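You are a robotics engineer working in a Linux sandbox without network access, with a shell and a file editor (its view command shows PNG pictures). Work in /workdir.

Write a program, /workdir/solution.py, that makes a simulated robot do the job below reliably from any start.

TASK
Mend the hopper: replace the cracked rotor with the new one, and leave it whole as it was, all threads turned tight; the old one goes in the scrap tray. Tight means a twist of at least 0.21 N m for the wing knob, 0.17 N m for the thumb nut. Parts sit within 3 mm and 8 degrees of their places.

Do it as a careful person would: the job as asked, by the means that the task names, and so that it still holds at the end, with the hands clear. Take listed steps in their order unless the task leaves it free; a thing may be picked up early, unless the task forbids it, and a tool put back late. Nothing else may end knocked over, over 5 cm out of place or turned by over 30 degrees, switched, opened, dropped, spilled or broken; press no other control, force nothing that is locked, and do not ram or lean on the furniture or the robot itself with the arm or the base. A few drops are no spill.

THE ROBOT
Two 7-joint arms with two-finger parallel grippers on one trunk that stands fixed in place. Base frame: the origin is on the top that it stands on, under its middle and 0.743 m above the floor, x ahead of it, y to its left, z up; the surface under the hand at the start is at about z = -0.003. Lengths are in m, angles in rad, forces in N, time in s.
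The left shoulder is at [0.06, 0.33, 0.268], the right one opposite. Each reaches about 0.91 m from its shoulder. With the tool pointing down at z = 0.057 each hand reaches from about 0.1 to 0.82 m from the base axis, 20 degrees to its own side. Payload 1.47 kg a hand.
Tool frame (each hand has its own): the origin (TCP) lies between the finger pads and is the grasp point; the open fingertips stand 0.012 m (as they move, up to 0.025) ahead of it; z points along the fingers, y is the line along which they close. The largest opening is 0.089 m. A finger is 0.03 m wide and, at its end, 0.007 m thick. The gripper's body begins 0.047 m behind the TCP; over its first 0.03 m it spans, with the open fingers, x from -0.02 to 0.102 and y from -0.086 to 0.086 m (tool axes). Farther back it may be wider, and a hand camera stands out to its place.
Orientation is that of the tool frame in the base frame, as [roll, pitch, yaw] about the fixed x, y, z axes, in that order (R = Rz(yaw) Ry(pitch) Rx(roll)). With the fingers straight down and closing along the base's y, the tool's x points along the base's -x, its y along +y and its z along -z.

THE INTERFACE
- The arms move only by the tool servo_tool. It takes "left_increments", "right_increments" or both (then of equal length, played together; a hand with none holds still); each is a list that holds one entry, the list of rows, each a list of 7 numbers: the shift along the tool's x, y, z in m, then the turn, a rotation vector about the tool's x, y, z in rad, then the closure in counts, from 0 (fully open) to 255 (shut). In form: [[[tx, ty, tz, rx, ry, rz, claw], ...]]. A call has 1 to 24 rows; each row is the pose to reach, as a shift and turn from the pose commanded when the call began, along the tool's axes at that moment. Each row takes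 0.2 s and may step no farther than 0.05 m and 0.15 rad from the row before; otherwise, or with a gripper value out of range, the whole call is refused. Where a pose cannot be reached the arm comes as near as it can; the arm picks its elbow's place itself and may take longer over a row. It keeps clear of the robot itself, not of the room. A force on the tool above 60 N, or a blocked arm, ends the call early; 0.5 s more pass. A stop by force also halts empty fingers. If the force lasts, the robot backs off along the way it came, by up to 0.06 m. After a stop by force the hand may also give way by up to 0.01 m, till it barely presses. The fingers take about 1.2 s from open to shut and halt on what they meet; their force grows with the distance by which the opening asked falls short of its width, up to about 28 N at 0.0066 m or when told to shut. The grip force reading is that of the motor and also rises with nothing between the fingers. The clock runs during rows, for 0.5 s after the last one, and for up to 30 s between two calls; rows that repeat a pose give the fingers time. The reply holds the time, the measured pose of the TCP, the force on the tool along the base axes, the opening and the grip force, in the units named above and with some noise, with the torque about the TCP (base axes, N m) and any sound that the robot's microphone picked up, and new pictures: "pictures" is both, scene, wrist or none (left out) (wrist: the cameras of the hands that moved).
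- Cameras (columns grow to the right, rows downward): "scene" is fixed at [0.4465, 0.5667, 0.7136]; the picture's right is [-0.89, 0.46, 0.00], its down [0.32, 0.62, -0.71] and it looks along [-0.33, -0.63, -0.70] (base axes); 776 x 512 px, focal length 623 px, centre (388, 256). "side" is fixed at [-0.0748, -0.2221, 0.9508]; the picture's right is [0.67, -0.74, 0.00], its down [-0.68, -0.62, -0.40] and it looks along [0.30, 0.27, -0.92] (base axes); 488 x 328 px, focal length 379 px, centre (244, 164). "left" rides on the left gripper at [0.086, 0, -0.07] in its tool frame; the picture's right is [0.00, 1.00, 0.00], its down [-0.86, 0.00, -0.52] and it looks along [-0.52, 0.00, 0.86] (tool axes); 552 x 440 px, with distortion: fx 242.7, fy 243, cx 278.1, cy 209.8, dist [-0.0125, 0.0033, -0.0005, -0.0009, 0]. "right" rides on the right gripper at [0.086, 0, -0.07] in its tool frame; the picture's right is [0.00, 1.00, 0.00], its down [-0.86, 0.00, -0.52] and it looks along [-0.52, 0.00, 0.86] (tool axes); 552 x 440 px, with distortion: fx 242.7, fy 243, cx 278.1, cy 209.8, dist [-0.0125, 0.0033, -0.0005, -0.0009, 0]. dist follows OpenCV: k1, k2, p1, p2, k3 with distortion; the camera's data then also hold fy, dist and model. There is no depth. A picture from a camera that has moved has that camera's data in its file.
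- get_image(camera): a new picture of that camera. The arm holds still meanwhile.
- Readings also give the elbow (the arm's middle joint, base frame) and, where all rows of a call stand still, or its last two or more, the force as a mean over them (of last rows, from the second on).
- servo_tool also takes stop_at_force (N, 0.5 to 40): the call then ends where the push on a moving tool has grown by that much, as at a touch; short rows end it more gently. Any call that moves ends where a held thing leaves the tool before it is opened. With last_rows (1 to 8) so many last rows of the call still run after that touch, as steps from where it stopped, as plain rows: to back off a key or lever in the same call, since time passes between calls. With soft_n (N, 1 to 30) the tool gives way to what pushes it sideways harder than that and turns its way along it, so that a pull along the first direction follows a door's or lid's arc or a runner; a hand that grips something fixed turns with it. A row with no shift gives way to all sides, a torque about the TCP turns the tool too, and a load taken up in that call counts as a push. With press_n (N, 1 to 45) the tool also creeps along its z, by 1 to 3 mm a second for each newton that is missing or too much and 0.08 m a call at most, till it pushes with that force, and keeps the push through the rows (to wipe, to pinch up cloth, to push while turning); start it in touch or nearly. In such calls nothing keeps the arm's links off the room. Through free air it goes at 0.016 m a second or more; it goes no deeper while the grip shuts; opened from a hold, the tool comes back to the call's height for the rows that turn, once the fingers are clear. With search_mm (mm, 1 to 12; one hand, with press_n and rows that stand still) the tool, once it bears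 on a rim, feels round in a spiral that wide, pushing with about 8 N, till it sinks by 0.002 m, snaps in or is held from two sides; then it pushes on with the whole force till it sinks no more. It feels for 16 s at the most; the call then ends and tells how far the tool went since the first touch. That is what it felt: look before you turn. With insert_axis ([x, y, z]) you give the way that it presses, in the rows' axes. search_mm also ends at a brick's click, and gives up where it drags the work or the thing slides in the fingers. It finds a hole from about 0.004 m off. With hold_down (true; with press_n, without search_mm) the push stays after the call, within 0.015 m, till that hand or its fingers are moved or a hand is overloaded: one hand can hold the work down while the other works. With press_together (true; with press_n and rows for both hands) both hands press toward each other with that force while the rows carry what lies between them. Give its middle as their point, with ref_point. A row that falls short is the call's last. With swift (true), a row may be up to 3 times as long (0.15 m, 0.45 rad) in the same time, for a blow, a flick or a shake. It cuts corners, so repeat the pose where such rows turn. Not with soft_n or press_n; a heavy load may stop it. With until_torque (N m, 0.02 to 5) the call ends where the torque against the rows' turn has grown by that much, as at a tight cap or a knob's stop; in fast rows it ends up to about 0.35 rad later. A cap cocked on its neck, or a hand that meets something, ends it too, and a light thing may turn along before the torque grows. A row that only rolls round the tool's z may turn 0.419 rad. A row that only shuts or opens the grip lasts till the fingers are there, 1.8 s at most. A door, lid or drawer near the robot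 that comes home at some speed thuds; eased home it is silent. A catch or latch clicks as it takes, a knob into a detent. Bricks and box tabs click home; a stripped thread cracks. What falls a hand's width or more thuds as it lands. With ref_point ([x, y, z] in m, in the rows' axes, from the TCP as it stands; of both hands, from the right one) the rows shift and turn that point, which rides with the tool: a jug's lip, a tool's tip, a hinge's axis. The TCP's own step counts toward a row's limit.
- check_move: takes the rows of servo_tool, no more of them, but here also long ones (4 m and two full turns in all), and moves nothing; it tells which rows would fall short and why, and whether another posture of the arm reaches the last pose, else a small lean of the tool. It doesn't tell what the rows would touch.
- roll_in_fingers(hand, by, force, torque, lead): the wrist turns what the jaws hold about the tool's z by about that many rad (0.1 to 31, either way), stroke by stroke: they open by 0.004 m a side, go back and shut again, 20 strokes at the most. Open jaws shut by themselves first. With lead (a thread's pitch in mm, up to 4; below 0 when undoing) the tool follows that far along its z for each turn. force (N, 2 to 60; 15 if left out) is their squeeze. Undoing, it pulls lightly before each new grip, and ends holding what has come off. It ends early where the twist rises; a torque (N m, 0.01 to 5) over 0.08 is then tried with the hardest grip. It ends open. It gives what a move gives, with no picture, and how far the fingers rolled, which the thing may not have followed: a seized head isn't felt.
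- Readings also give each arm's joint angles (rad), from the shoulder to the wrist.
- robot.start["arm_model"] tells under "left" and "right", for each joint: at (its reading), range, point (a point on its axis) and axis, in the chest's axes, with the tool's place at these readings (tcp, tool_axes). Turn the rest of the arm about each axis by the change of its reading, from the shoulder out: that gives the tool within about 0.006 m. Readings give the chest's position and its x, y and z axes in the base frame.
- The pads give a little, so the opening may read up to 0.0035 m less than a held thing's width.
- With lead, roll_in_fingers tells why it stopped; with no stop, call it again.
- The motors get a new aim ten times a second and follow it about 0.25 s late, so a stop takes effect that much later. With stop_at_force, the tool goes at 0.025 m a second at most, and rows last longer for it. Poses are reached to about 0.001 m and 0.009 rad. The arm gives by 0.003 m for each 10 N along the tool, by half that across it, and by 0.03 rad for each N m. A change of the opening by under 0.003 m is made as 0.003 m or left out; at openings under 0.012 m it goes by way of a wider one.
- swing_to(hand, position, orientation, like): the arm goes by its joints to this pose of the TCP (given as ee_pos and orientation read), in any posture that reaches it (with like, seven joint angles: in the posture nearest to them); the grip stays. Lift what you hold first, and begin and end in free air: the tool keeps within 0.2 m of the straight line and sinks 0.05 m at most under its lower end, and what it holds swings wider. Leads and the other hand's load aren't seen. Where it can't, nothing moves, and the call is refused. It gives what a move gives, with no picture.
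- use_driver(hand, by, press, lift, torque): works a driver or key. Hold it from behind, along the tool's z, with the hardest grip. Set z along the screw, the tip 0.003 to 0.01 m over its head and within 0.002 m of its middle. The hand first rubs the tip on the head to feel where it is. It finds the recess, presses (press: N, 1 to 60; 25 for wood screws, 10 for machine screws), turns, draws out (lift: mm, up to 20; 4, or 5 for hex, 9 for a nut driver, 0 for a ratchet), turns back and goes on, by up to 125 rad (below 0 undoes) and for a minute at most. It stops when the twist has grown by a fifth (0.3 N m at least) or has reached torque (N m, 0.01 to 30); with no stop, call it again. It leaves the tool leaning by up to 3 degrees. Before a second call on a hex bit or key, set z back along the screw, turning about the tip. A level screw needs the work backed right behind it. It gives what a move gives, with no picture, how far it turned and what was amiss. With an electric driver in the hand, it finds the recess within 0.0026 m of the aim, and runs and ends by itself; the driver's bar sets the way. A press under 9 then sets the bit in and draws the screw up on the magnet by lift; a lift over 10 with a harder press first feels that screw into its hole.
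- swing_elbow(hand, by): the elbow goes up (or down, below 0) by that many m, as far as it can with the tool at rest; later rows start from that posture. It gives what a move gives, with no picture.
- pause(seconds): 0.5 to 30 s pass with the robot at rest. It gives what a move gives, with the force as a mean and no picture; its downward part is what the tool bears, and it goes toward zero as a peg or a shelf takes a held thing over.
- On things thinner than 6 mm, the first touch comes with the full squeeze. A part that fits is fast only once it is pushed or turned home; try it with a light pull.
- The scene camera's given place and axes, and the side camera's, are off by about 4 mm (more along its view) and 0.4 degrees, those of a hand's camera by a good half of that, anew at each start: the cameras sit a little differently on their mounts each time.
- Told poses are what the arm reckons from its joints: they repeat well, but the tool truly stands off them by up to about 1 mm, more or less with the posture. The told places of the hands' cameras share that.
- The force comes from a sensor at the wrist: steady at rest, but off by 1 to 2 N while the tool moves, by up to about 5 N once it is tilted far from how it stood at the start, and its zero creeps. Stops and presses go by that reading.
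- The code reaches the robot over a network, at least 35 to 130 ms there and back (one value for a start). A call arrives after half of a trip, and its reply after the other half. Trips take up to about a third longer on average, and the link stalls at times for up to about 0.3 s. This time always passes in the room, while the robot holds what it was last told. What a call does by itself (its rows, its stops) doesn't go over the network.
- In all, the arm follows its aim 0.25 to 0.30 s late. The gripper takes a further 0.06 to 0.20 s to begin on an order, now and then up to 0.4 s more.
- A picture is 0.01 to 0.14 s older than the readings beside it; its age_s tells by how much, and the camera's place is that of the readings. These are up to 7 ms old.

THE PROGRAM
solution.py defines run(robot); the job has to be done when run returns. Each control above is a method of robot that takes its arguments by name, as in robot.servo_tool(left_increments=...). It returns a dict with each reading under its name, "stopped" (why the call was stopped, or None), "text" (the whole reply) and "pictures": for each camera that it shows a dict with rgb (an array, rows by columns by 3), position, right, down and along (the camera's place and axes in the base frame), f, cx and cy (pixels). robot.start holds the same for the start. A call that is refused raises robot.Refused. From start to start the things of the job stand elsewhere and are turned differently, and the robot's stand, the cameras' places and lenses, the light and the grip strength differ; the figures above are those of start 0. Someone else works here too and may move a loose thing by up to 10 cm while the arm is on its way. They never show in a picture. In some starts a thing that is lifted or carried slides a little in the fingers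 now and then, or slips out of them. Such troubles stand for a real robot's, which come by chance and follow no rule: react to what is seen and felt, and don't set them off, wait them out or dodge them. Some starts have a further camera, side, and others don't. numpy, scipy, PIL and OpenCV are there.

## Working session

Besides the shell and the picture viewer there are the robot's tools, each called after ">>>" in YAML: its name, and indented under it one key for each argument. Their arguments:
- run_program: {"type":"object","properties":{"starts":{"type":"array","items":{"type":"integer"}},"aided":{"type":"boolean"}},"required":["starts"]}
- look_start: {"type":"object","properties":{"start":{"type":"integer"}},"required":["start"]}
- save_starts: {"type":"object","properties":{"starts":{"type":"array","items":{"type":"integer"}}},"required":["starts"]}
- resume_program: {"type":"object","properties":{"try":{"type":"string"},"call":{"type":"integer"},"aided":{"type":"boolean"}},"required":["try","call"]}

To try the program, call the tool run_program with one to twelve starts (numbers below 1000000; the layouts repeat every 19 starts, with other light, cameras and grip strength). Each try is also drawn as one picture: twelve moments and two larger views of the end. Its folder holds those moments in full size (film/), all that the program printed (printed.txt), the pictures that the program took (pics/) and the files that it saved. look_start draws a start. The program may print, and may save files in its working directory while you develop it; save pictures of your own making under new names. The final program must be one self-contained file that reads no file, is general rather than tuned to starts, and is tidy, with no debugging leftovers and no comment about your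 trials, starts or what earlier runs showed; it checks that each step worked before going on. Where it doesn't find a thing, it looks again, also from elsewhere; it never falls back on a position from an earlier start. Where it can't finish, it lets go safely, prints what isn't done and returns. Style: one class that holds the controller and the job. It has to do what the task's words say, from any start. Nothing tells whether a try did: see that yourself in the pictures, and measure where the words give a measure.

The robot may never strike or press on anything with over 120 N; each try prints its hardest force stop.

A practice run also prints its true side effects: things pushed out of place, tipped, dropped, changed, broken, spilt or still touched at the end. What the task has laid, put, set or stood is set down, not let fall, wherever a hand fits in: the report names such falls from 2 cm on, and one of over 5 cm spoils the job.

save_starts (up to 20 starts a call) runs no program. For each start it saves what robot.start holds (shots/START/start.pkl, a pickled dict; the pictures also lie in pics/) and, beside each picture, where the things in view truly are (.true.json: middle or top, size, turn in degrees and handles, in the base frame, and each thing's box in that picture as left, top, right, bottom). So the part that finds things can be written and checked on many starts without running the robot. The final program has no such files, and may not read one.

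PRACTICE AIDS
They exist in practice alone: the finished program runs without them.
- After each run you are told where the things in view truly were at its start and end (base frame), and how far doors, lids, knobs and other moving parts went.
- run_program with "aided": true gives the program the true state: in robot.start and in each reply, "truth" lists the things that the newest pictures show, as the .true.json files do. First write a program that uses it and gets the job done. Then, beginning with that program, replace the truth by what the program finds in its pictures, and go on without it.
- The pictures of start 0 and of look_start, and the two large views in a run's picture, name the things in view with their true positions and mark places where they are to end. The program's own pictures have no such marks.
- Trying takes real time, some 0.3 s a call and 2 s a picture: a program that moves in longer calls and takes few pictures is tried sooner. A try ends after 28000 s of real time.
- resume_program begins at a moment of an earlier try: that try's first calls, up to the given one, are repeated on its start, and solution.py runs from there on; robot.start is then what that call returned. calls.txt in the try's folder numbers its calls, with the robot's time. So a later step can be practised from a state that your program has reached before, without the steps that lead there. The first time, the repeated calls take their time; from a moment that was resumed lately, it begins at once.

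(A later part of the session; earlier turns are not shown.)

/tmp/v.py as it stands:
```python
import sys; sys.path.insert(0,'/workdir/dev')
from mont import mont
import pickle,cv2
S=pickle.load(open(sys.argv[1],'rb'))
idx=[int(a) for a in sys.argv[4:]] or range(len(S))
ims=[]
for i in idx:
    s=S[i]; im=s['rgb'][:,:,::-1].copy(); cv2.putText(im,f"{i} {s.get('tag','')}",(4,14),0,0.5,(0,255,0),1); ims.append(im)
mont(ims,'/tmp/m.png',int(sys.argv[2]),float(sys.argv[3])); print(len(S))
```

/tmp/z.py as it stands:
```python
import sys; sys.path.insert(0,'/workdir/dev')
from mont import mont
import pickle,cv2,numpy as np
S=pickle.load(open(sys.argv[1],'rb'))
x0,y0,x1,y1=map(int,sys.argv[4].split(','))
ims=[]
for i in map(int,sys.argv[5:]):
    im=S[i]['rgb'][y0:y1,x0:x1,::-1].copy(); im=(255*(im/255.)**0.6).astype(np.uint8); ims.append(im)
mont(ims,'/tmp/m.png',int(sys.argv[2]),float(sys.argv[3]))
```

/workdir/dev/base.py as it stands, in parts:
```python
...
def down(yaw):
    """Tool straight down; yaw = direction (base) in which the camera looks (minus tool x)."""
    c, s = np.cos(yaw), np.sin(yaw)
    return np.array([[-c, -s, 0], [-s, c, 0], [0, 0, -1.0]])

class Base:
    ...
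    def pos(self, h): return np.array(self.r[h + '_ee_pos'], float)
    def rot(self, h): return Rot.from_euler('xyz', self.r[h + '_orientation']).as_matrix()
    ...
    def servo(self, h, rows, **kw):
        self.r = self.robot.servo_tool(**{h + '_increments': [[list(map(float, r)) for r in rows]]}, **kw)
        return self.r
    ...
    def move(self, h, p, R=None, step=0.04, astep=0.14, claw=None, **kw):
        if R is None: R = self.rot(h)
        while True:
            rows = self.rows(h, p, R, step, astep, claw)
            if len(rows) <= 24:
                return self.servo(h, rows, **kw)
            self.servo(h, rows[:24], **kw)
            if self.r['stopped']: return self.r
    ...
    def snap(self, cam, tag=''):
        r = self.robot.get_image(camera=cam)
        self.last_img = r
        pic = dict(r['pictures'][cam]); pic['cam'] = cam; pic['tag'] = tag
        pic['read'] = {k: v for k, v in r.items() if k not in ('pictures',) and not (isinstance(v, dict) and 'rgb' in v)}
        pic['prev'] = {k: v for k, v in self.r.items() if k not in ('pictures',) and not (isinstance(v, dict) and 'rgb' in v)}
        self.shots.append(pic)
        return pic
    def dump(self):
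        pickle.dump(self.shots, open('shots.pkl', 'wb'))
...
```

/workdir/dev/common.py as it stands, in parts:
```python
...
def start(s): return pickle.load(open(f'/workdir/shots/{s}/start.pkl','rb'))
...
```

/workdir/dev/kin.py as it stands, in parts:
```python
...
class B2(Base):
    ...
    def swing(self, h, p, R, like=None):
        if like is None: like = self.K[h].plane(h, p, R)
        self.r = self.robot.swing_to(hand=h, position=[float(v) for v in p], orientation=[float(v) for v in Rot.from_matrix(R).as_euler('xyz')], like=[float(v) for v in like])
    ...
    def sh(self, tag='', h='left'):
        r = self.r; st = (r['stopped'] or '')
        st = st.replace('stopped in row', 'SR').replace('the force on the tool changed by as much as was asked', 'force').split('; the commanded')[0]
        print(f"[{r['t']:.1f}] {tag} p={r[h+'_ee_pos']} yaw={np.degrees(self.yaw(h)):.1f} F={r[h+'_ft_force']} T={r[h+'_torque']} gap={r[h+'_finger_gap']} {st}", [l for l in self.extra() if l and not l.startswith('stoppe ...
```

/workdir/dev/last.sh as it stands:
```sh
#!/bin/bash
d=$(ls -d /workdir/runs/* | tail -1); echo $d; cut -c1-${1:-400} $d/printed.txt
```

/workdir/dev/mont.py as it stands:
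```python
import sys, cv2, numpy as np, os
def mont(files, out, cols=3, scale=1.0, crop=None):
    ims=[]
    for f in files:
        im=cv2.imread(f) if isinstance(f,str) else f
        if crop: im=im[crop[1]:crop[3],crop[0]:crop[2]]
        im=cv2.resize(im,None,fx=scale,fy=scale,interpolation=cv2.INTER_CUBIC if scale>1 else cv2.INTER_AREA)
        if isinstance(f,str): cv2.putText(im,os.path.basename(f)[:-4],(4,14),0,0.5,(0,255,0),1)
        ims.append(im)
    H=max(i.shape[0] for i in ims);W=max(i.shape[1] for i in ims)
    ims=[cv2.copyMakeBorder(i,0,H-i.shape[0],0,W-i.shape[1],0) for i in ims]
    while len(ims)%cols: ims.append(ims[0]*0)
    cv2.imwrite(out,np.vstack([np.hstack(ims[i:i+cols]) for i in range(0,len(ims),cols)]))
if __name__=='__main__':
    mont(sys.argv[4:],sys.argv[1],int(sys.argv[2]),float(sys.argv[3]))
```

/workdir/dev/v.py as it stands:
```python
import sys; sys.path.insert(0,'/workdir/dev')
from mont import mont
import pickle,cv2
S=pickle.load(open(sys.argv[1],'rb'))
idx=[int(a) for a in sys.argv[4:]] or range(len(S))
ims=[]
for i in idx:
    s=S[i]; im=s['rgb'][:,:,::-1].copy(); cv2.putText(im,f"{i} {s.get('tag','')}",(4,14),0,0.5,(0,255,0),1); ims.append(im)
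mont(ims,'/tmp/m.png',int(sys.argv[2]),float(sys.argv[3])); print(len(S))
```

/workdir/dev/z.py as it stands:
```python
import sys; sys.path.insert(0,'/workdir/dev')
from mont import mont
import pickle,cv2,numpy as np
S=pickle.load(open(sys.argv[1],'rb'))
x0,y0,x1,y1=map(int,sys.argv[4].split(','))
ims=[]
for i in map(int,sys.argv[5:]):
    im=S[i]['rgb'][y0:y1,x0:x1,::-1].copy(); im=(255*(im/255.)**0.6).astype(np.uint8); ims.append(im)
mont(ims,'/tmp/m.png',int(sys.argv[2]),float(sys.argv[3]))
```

View /tmp/m.png

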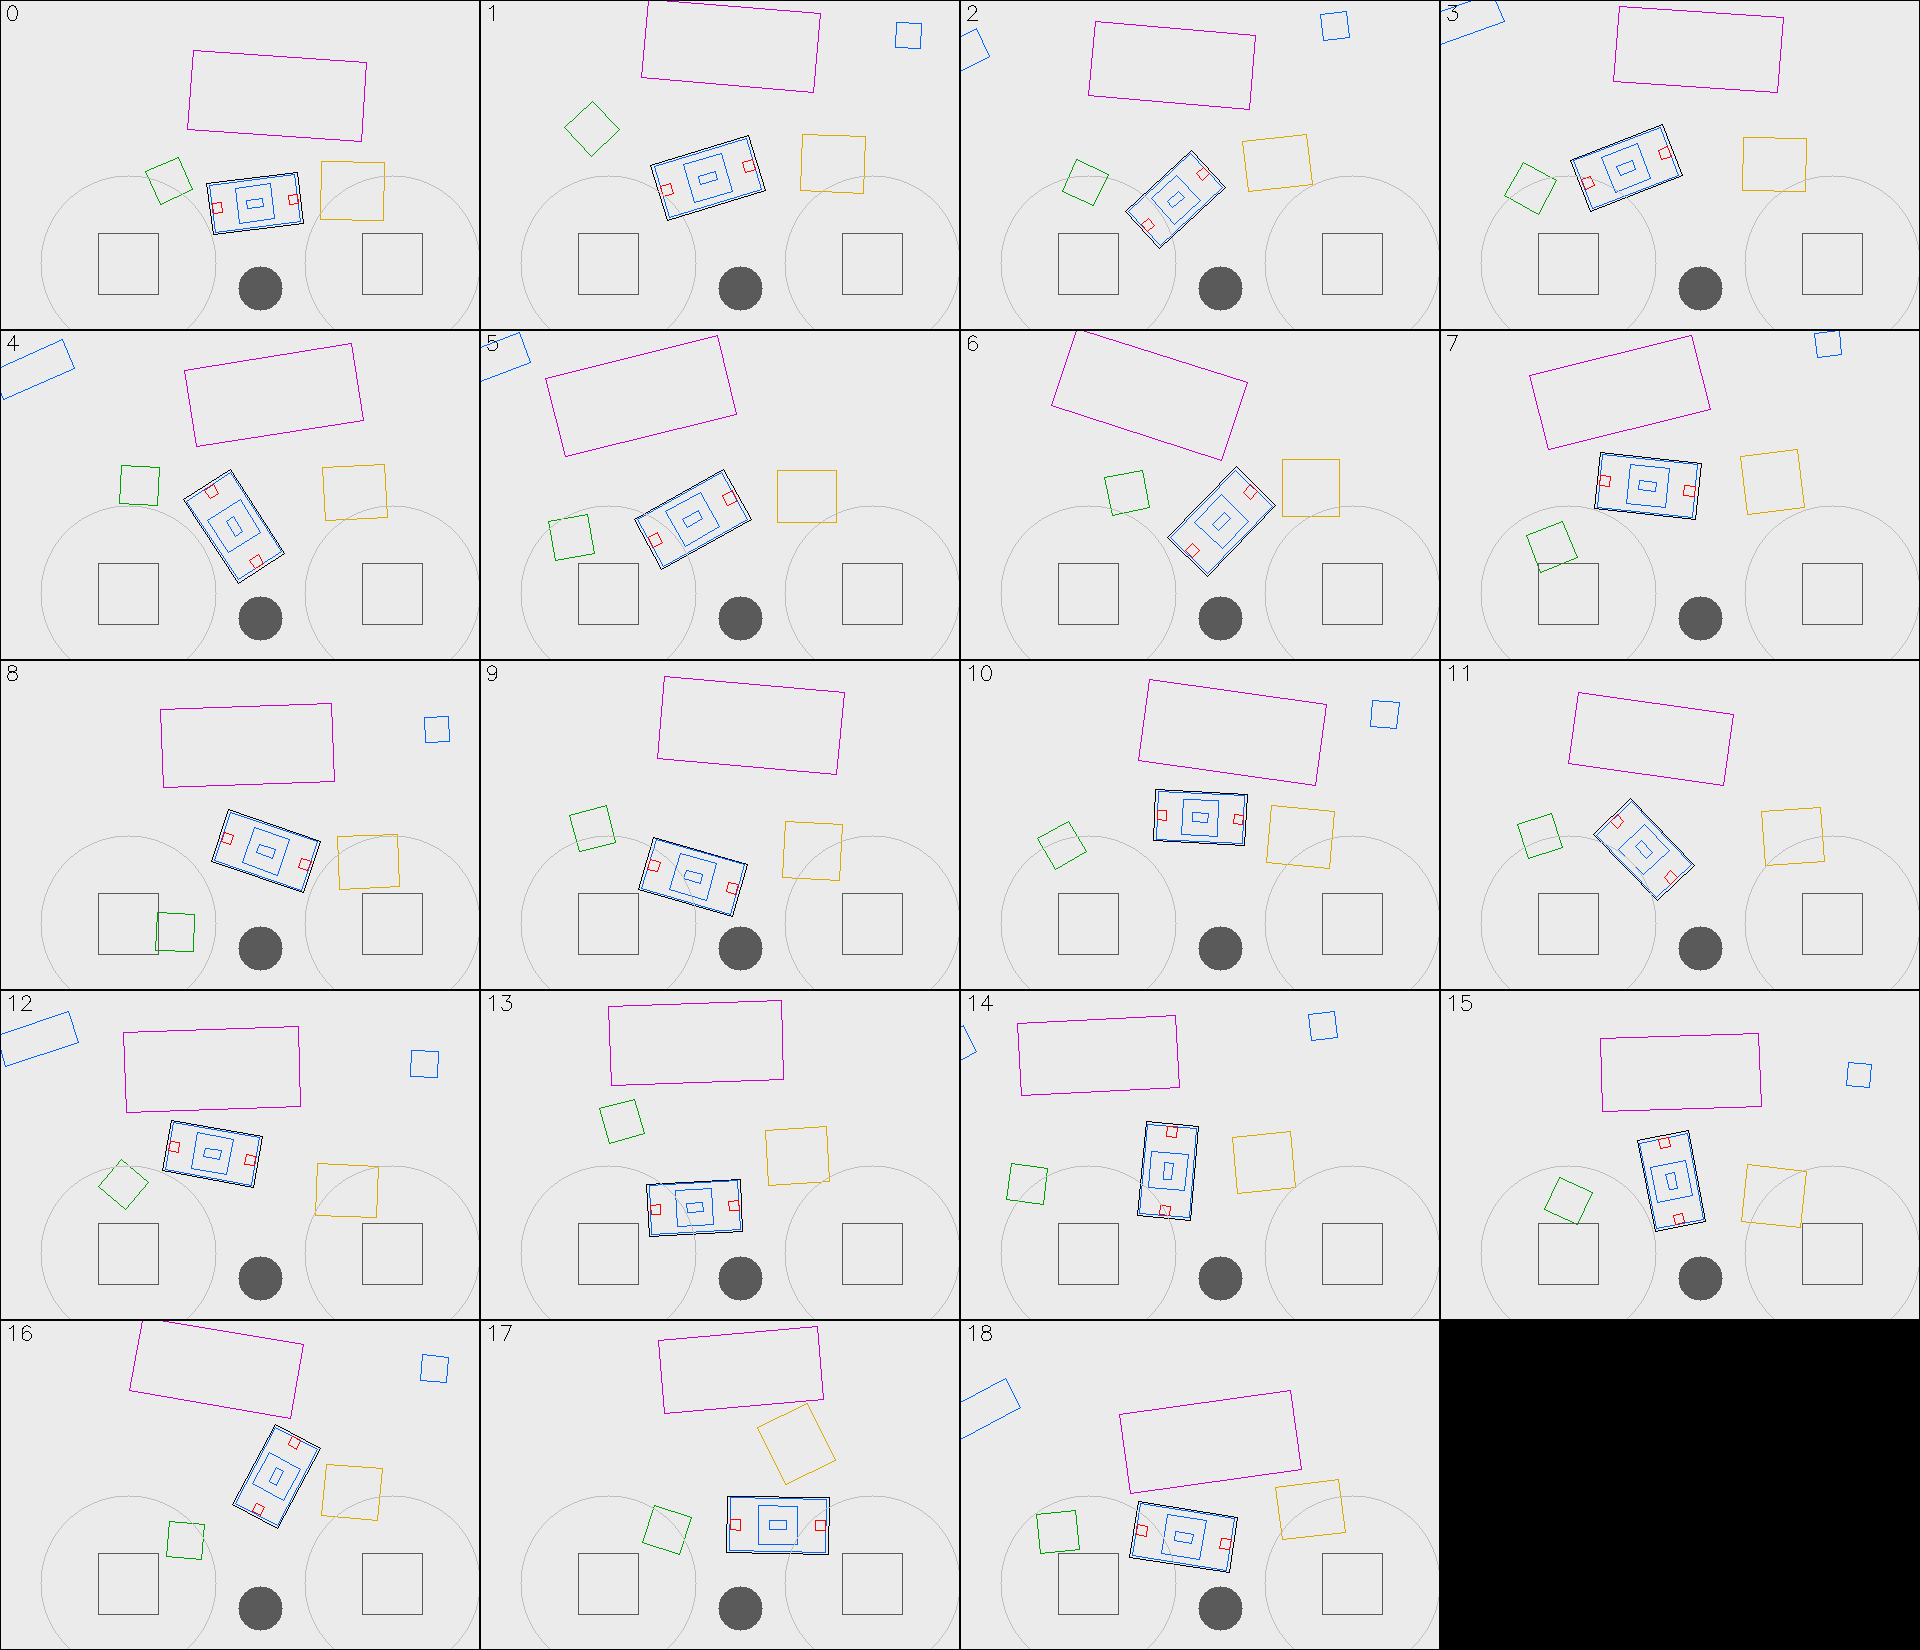

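```bash
cd /workdir; python dev/mont.py /tmp/m.png 2 1.2 shots/2/pics/000_scene.png shots/8/pics/000_scene.png shots/4/pics/000_scene.png shots/7/pics/000_scene.png shots/17/pics/000_scene.png shots/20/pics/000_scene.png; python - <<'E'
import sys; sys.path.insert(0,'/workdir/dev')
from common import *
for s in (0,2,8,7,17,19,20):
    st=start(s); print(s,st['chest position'],[st['arm_model'][h]['point'][0] for h in('left','right')], st['left_ee_pos'],st['right_ee_pos'], st['right_joint angles'])
m=start(0)['arm_model']['left']
for k in m: print(k,m[k])
E
```

```text
0 [0.0, -0.0002, 0.268] [[0.06, 0.33, 0.0], [0.06, -0.33, 0.0]] [0.3722, 0.1212, 0.3455] [0.3639, -0.1443, 0.3144] [1.028, -0.457, -0.386, 2.196, -0.169, 1.377, -2.428]
2 [-0.0, 0.0002, 0.268] [[0.06, 0.33, 0.0], [0.06, -0.33, 0.0]] [0.3994, 0.3625, 0.3062] [0.4625, -0.0017, 0.2778] [0.471, 0.147, 0.23, 1.724, -0.035, 1.276, -2.431]
8 [0.0002, -0.0002, 0.2679] [[0.06, 0.33, 0.0], [0.06, -0.33, 0.0]] [0.3864, 0.0611, 0.3365] [0.3691, -0.2796, 0.3451] [1.079, -0.744, -0.604, 2.194, -0.393, 1.59, -2.541]
7 [-0.0, -0.0001, 0.2678] [[0.06, 0.33, 0.0], [0.06, -0.33, 0.0]] [0.3642, 0.2859, 0.3591] [0.5533, -0.0199, 0.277] [0.187, 0.41, 0.487, 1.412, -0.192, 1.368, -2.463]
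17 [-0.0002, -0.0, 0.268] [[0.06, 0.33, 0.0], [0.06, -0.33, 0.0]] [0.3902, 0.033, 0.3243] [0.3446, -0.3092, 0.361] [1.337, -1.007, -0.66, 2.171, -0.565, 1.822, -2.354]
19 [-0.0, -0.0, 0.2681] [[0.06, 0.33, 0.0], [0.06, -0.33, 0.0]] [0.4414, 0.1392, 0.2544] [0.4167, -0.2013, 0.3197] [1.141, -0.443, -0.642, 2.11, -0.264, 1.4, -2.548]
20 [0.0002, -0.0001, 0.268] [[0.06, 0.33, 0.0], [0.06, -0.33, 0.0]] [0.3703, 0.2781, 0.3582] [0.4514, -0.1018, 0.2721] [0.463, -0.08, 0.063, 2.004, 0.005, 1.218, -2.618]
at [0.76027, -0.35099, -0.13928, 2.05198, -0.04835, 1.4371, -2.50612]
range [[-3.05433, 3.05433], [-2.02458, 2.05949], [-3.05433, 3.05433], [-0.05236, 3.15905], [-3.05433, 3.05433], [-1.65806, 3.10669], [-3.05433, 3.05433]]
point [[0.06, 0.33, 0.0], [0.06, 0.33, 0.0], [-0.013, 0.3994, 0.2752], [0.0274, 0.3711, 0.293], [0.311, 0.1664, 0.3243], [0.311, 0.1664, 0.3243], [0.3722, 0.1213, 0.2274]]
axis [[0.0, 0.0, -1.0], [0.6891, 0.7247, 0.0], [0.2492, -0.237, -0.939], [0.5879, 0.8075, -0.0477], [-0.7975, 0.5885, 0.1327], [0.5937, 0.8047, 0.0001], [-0.0005, 0.0003, 1.0]]
slides [False, False, False, False, False, False, False]
tcp [0.3723, 0.1212, 0.0776]
tool_axes [[-1.0, 0.0002, -0.0005], [0.0002, 1.0, -0.0003], [0.0005, -0.0003, -1.0]]
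```

View /tmp/m.png

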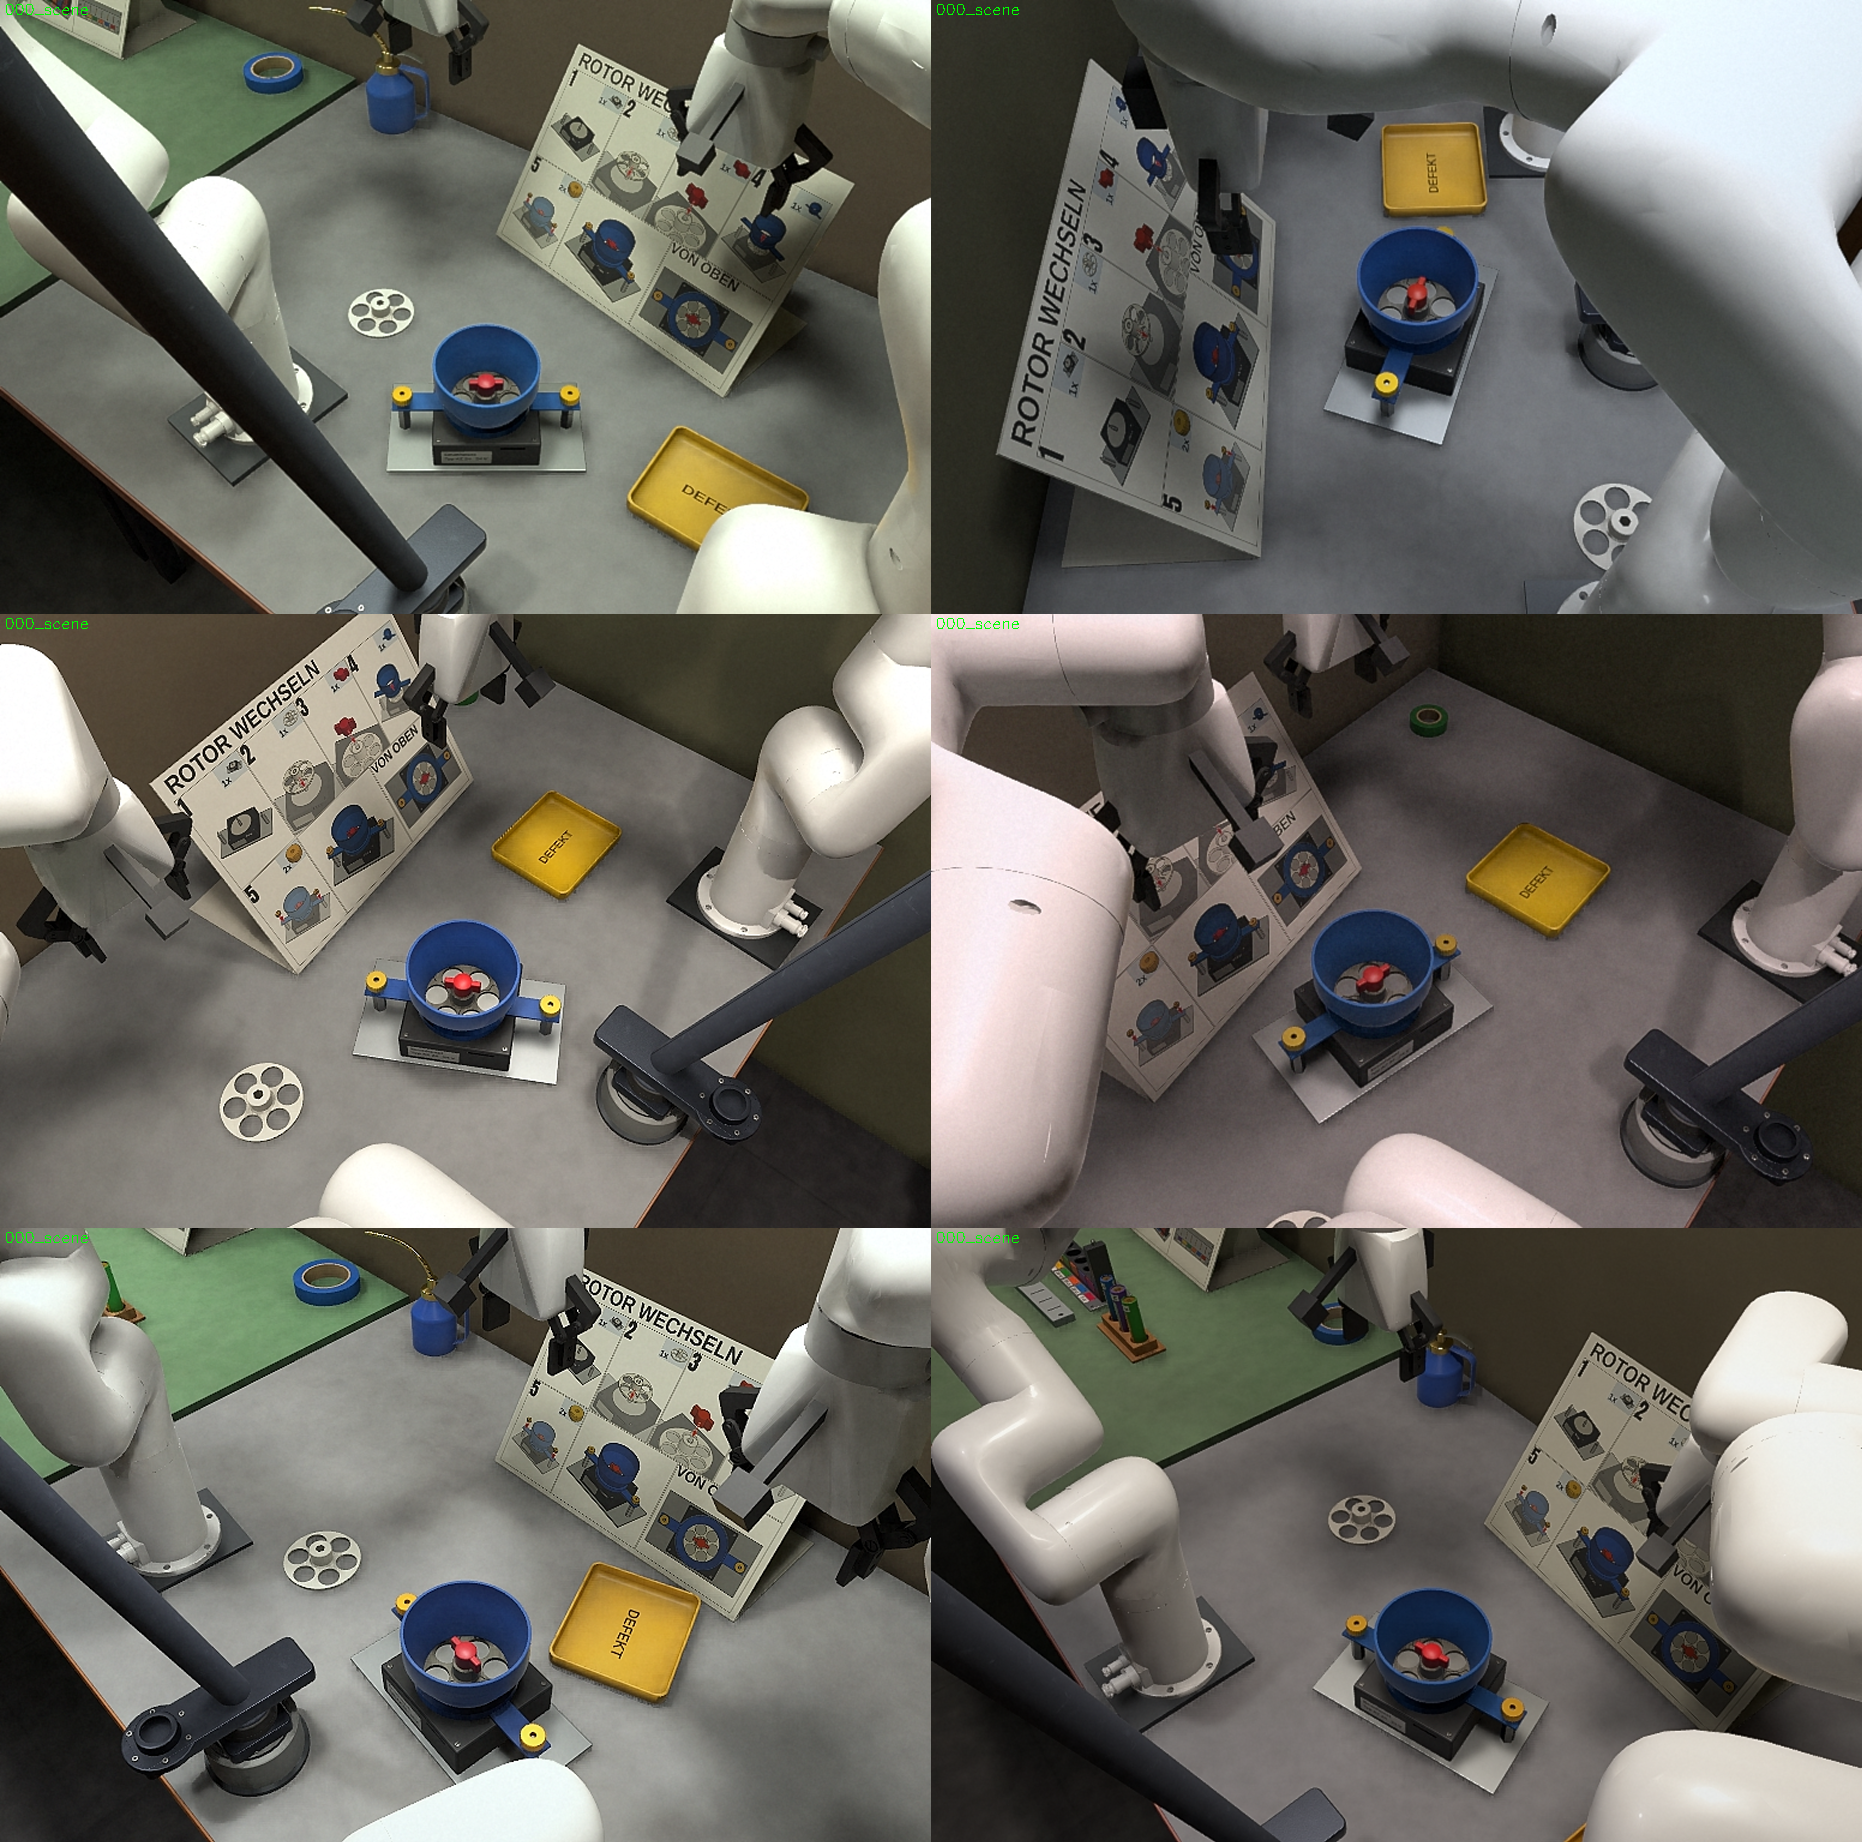

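```bash
cd /workdir; cat > /tmp/t.py <<'E'
import sys; sys.path.insert(0,'dev')
from common import *
def ray(s,u,v):
    p=start(s)['pictures']['scene']; d=np.array(p['along'])+np.array(p['right'])*(u-p['cx'])/p['f']+np.array(p['down'])*(v-p['cy'])/p['f']
    return np.array(p['position']),d/np.linalg.norm(d)
def tri(*o):
    A=0;b=0
    for s,u,v in o:
        c,d=ray(s,u,v); M=np.eye(3)-np.outer(d,d); A=A+M;b=b+M@c
    return np.linalg.solve(A,b).round(3)
print(tri((4,496,351),(17,250,341),(2,374,421)),tri((4,517,326),(17,262,370),(2,405,448)))
print('pole foot',tri((4,553,372),(17,196,387),(2,342,482)))
print('ring',tri((4,611,408),(17,128,418)))
# pole direction: planes
N=[]
for s,a,b in ((4,(553,372),(776,237)),(17,(196,387),(0,165)),(2,(342,482),(20,100))):
    c,d1=ray(s,*a);_,d2=ray(s,*b); n=np.cross(d1,d2);N.append(n/np.linalg.norm(n)); print(c)
print(np.linalg.svd(np.array(N))[2][-1])
E
python /tmp/t.py
cat > dev/e17.py <<'E'
def run(robot):
    b = B2(robot); h = 'left'
    b.swing('right', [0.36, -0.33, 0.55], down(2.2)); b.sh('park', 'right')
    b.swing(h, [0.25, 0.0, 0.25], down(np.pi)); b.sh()
    def chk(h, p, R):
        p0, R0 = b.pos(h), b.rot(h); d = R0.T @ (np.array(p) - p0); w = Rot.from_matrix(R0.T @ R).as_rotvec()
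        r = robot.check_move(**{h + '_increments': [[[*map(float, d), *map(float, w), 0]]]}); print(p, r['text'][:330].replace('\n', ' | '))
    for x in (0.16, 0.12, 0.09, 0.06, 0.02):
        for z in (0.25, 0.08): chk(h, [x, 0, z], down(np.pi))
    for x in (0.2, 0.16, 0.14, 0.12, 0.09):
        chk(h, [x, 0, 0.08], down(0.1))
    for p, y in (([0.25, 0.0, 0.25], np.pi), ([0.25, 0.15, 0.25], np.pi), ([0.25, 0.15, 0.25], 1.57), ([0.25, 0.3, 0.22], np.pi), ([0.2, 0.12, 0.25], 2.6)):
        b.move(h, p, down(y)); b.snap(h, 'survey')
    b.dump()
E
cat dev/base.py dev/kin.py dev/e17.py > solution.py
```

```text
[0.083 0.023 0.095] [ 0.079 -0.026  0.097]
pole foot [ 0.004 -0.001  0.098]
ring [-0.075 -0.001  0.113]
[-0.0696  0.4114  0.8818]
[-0.1028 -0.492   0.8034]
[-0.218  -0.2713  0.8089]
[-0.21809318  0.1551225   0.96352082]
```

>>> run_program:
  starts: [2,8]

```text
start 2: the program ran to its end; ended at 21 s after 27 calls; force stops 0; side effects: none; picture: runs/020_start2/film.png
truly, at the start (base frame, m): hopper base middle [0.221, 0.111, 0.031], turned -47.0 degrees; rotor middle [0.263, 0.337, 0.002], turned -115.0 degrees; hopper bowl middle [0.221, 0.111, 0.075], turned -47.0 degrees; wing knob middle [0.221, 0.111, 0.073], turned -47.0 degrees; thumb nut middle [0.157, 0.18, 0.051], turned -47.0 degrees; thumb nut middle [0.286, 0.042, 0.051], turned -47.0 degrees; cracked rotor middle [0.221, 0.111, 0.051], turned -47.0 degrees; scrap tray top [0.313, -0.144, -0.005], turned -84.0 degrees; leaflet middle [0.557, 0.119, 0.118], turned -95.0 degrees; scrap tray middle [0.313, -0.144, 0.002], turned -84.0 degrees; oil can middle [0.571, 0.679, 0.088], turned -64.0 degrees; insulating tape middle [0.655, -0.288, 0.001], turned -84.0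 degrees
truly, at the end (base frame, m): hopper base middle [0.221, 0.111, 0.031], turned -47.0 degrees; rotor middle [0.263, 0.337, 0.002], turned -115.0 degrees; hopper bowl middle [0.221, 0.111, 0.075], turned -47.0 degrees; wing knob middle [0.221, 0.111, 0.073], turned -47.0 degrees; thumb nut middle [0.157, 0.18, 0.051], turned -47.0 degrees; thumb nut middle [0.286, 0.042, 0.051], turned -47.0 degrees; cracked rotor middle [0.221, 0.111, 0.051], turned -47.0 degrees; scrap tray top [0.313, -0.144, -0.005], turned -84.0 degrees; scrap tray middle [0.313, -0.144, 0.002], turned -84.0 degrees; leaflet middle [0.557, 0.119, 0.118], turned -95.0 degrees
[4.6] park p=[0.3598, -0.33, 0.5504] yaw=126.2 F=[0.1, -0.3, 0.3] T=[0.04, 0.0, -0.01] gap=0.0888  []
[9.6]  p=[0.2506, 0.0, 0.2496] yaw=179.9 F=[0.0, 0.2, -0.1] T=[-0.03, 0.0, 0.0] gap=0.0888  []
[0.16, 0, 0.25] every row is in reach
[0.16, 0, 0.08] every row is in reach
[0.12, 0, 0.25] every row is in reach
[0.12, 0, 0.08] every row is in reach
[0.09, 0, 0.25] every row is in reach
[0.09, 0, 0.08] every row is in reach
[0.06, 0, 0.25] every row is in reach
[0.06, 0, 0.08] every row is in reach
[0.02, 0, 0.25] every row is in reach
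[0.02, 0, 0.08] left hand would fall short: row 1 (row 1: the arm would meet the robot's body; short by 0.04 m and 0.0 rad; no clear posture reaches the last pose from here; it does with the tool turned by [0.0, 0.524, 0.0] rad about the base axes)
[0.2, 0, 0.08] every row is in reach
[0.16, 0, 0.08] every row is in reach
[0.14, 0, 0.08] every row is in reach
[0.12, 0, 0.08] every row is in reach
[0.09, 0, 0.08] left hand would fall short: row 1 (row 1: the arm would meet the robot's body; short by 0.013 m and 0.157 rad; no clear posture reaches the last pose from here; it does with the tool turned by [-0.209, 0.157, 0.0] rad about the base axes)

start 8: the program ran to its end; ended at 21 s after 27 calls; force stops 0; side effects: none; picture: runs/020_start8/film.png
truly, at the start (base frame, m): hopper base middle [0.242, -0.015, 0.037], turned -109.0 degrees; rotor middle [0.039, 0.212, 0.006], turned -92.0 degrees; hopper bowl middle [0.242, -0.015, 0.084], turned -109.0 degrees; wing knob middle [0.242, -0.015, 0.082], turned -109.0 degrees; thumb nut middle [0.274, 0.081, 0.058], turned -109.0 degrees; thumb nut middle [0.209, -0.112, 0.058], turned -109.0 degrees; cracked rotor middle [0.242, -0.015, 0.059], turned -109.0 degrees; scrap tray top [0.216, -0.271, -0.003], turned -88.0 degrees; leaflet middle [0.506, 0.031, 0.129], turned -88.0 degrees; scrap tray middle [0.216, -0.271, 0.004], turned -88.0 degrees; insulating tape middle [0.546, -0.442, 0.003], turned -88.0 degrees
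truly, at the end (base frame, m): hopper base middle [0.242, -0.015, 0.037], turned -109.0 degrees; rotor middle [0.039, 0.212, 0.006], turned -92.0 degrees; hopper bowl middle [0.242, -0.015, 0.084], turned -109.0 degrees; wing knob middle [0.242, -0.015, 0.082], turned -109.0 degrees; thumb nut middle [0.274, 0.081, 0.058], turned -109.0 degrees; thumb nut middle [0.209, -0.112, 0.058], turned -109.0 degrees; cracked rotor middle [0.242, -0.015, 0.059], turned -109.0 degrees; scrap tray top [0.216, -0.271, -0.003], turned -88.0 degrees; leaflet middle [0.506, 0.031, 0.129], turned -88.0 degrees
[4.7] park p=[0.3597, -0.33, 0.5496] yaw=126.1 F=[0.1, -0.2, -0.3] T=[0.04, 0.02, -0.01] gap=0.0889  []
[9.4]  p=[0.2499, 0.0001, 0.2498] yaw=-179.8 F=[-0.1, 0.1, 0.3] T=[-0.01, -0.01, -0.01] gap=0.0889  []
[0.16, 0, 0.25] every row is in reach
[0.16, 0, 0.08] every row is in reach
[0.12, 0, 0.25] every row is in reach
[0.12, 0, 0.08] every row is in reach
[0.09, 0, 0.25] every row is in reach
[0.09, 0, 0.08] every row is in reach
[0.06, 0, 0.25] every row is in reach
[0.06, 0, 0.08] every row is in reach
[0.02, 0, 0.25] every row is in reach
[0.02, 0, 0.08] left hand would fall short: row 1 (row 1: the arm would meet the robot's body; short by 0.04 m and 0.0 rad; no clear posture reaches the last pose from here; it does with the tool turned by [0.0, 0.524, 0.0] rad about the base axes)
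[0.2, 0, 0.08] every row is in reach
[0.16, 0, 0.08] every row is in reach
[0.14, 0, 0.08] every row is in reach
[0.12, 0, 0.08] every row is in reach
[0.09, 0, 0.08] left hand would fall short: row 1 (row 1: the arm would meet the robot's body; short by 0.013 m and 0.175 rad; no clear posture reaches the last pose from here; it does with the tool turned by [-0.209, 0.175, 0.0] rad about the base axes)
```

```bash
cd /workdir; ls -la --time-style=full-iso runs/019* runs/020* | grep -E 'runs|printed|solution'; dev/last.sh 330
```

```text
runs/020_start2:
-rw-r--r--  1 agent agent    1194 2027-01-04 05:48:31.893626204 +0000 printed.txt
-rw-r--r--  1 agent agent    7375 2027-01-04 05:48:23.291500693 +0000 solution.py
runs/020_start8:
-rw-r--r--  1 agent agent    1204 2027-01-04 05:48:33.237626253 +0000 printed.txt
-rw-r--r--  1 agent agent    7375 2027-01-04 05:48:24.695687959 +0000 solution.py
/workdir/runs/020_start8
[4.7] park p=[0.3597, -0.33, 0.5496] yaw=126.1 F=[0.1, -0.2, -0.3] T=[0.04, 0.02, -0.01] gap=0.0889  []
[9.4]  p=[0.2499, 0.0001, 0.2498] yaw=-179.8 F=[-0.1, 0.1, 0.3] T=[-0.01, -0.01, -0.01] gap=0.0889  []
[0.16, 0, 0.25] every row is in reach
[0.16, 0, 0.08] every row is in reach
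[0.12, 0, 0.25] every row is in reach
[0.12, 0, 0.08] every row is in reach
[0.09, 0, 0.25] every row is in reach
[0.09, 0, 0.08] every row is in reach
[0.06, 0, 0.25] every row is in reach
[0.06, 0, 0.08] every row is in reach
[0.02, 0, 0.25] every row is in reach
[0.02, 0, 0.08] left hand would fall short: row 1 (row 1: the arm would meet the robot's body; short by 0.04 m and 0.0 rad; no clear posture reaches the last pose from here; it does with the tool turned by [0.0, 0.524, 0.0] rad about the base axes)
[0.2, 0, 0.08] every row is in reach
[0.16, 0, 0.08] every row is in reach
[0.14, 0, 0.08] every row is in reach
[0.12, 0, 0.08] every row is in reach
[0.09, 0, 0.08] left hand would fall short: row 1 (row 1: the arm would meet the robot's body; short by 0.013 m and 0.175 rad; no clear posture reaches the last pose from here; it does with the tool turned by [-0.209, 0.175, 0.0] rad about the base axes)ls: cannot access 'runs/019*': No such file or directory
```

```bash
cd /workdir; python dev/v.py runs/020_start2/shots.pkl 5 0.7; cp /tmp/m.png /tmp/m1.png; python dev/v.py runs/020_start8/shots.pkl 5 0.7; python dev/mont.py /tmp/m2.png 1 1 /tmp/m1.png /tmp/m.png
```

```text
5
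5
```

View /tmp/m2.png

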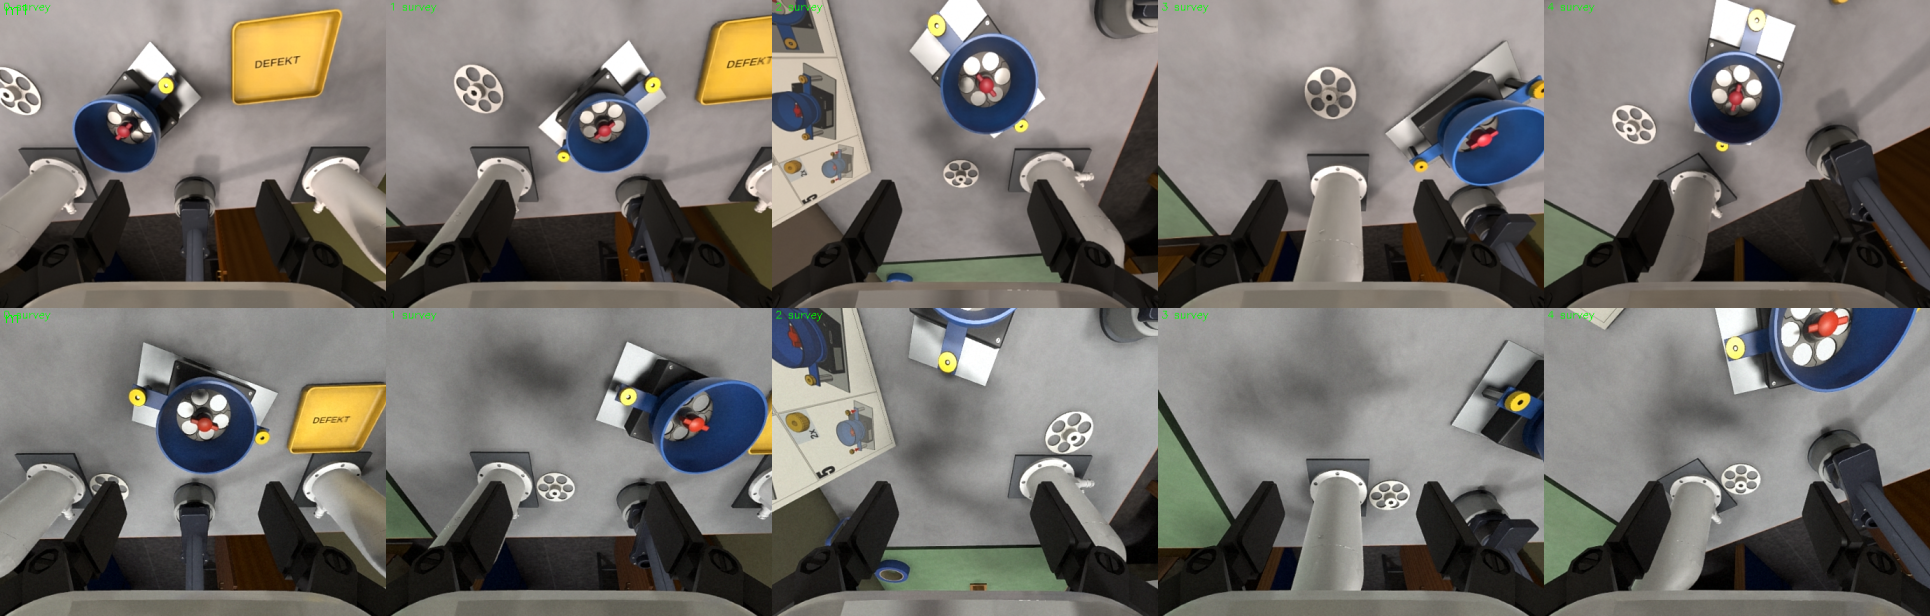

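```bash
cd /workdir; python dev/z.py runs/016_start0/shots.pkl 5 3.2 220,180,340,310 0 1 2 3 4; cp /tmp/m.png /tmp/m1.png; python dev/z.py runs/018_start0/shots.pkl 5 3.2 220,180,340,310 0 1 2 3 5; cp /tmp/m.png /tmp/m2.png;  python dev/z.py runs/011_start0/shots.pkl 5 3.2 220,170,340,300 3 4 5 6 8; cp /tmp/m.png /tmp/m3.png; python dev/z.py runs/014_start0/shots.pkl 5 1.92 180,130,380,330 0 1 2 4 5; python dev/mont.py /tmp/m4.png 1 1 /tmp/m1.png /tmp/m2.png /tmp/m3.png /tmp/m.png
```

```text
(no output)
```

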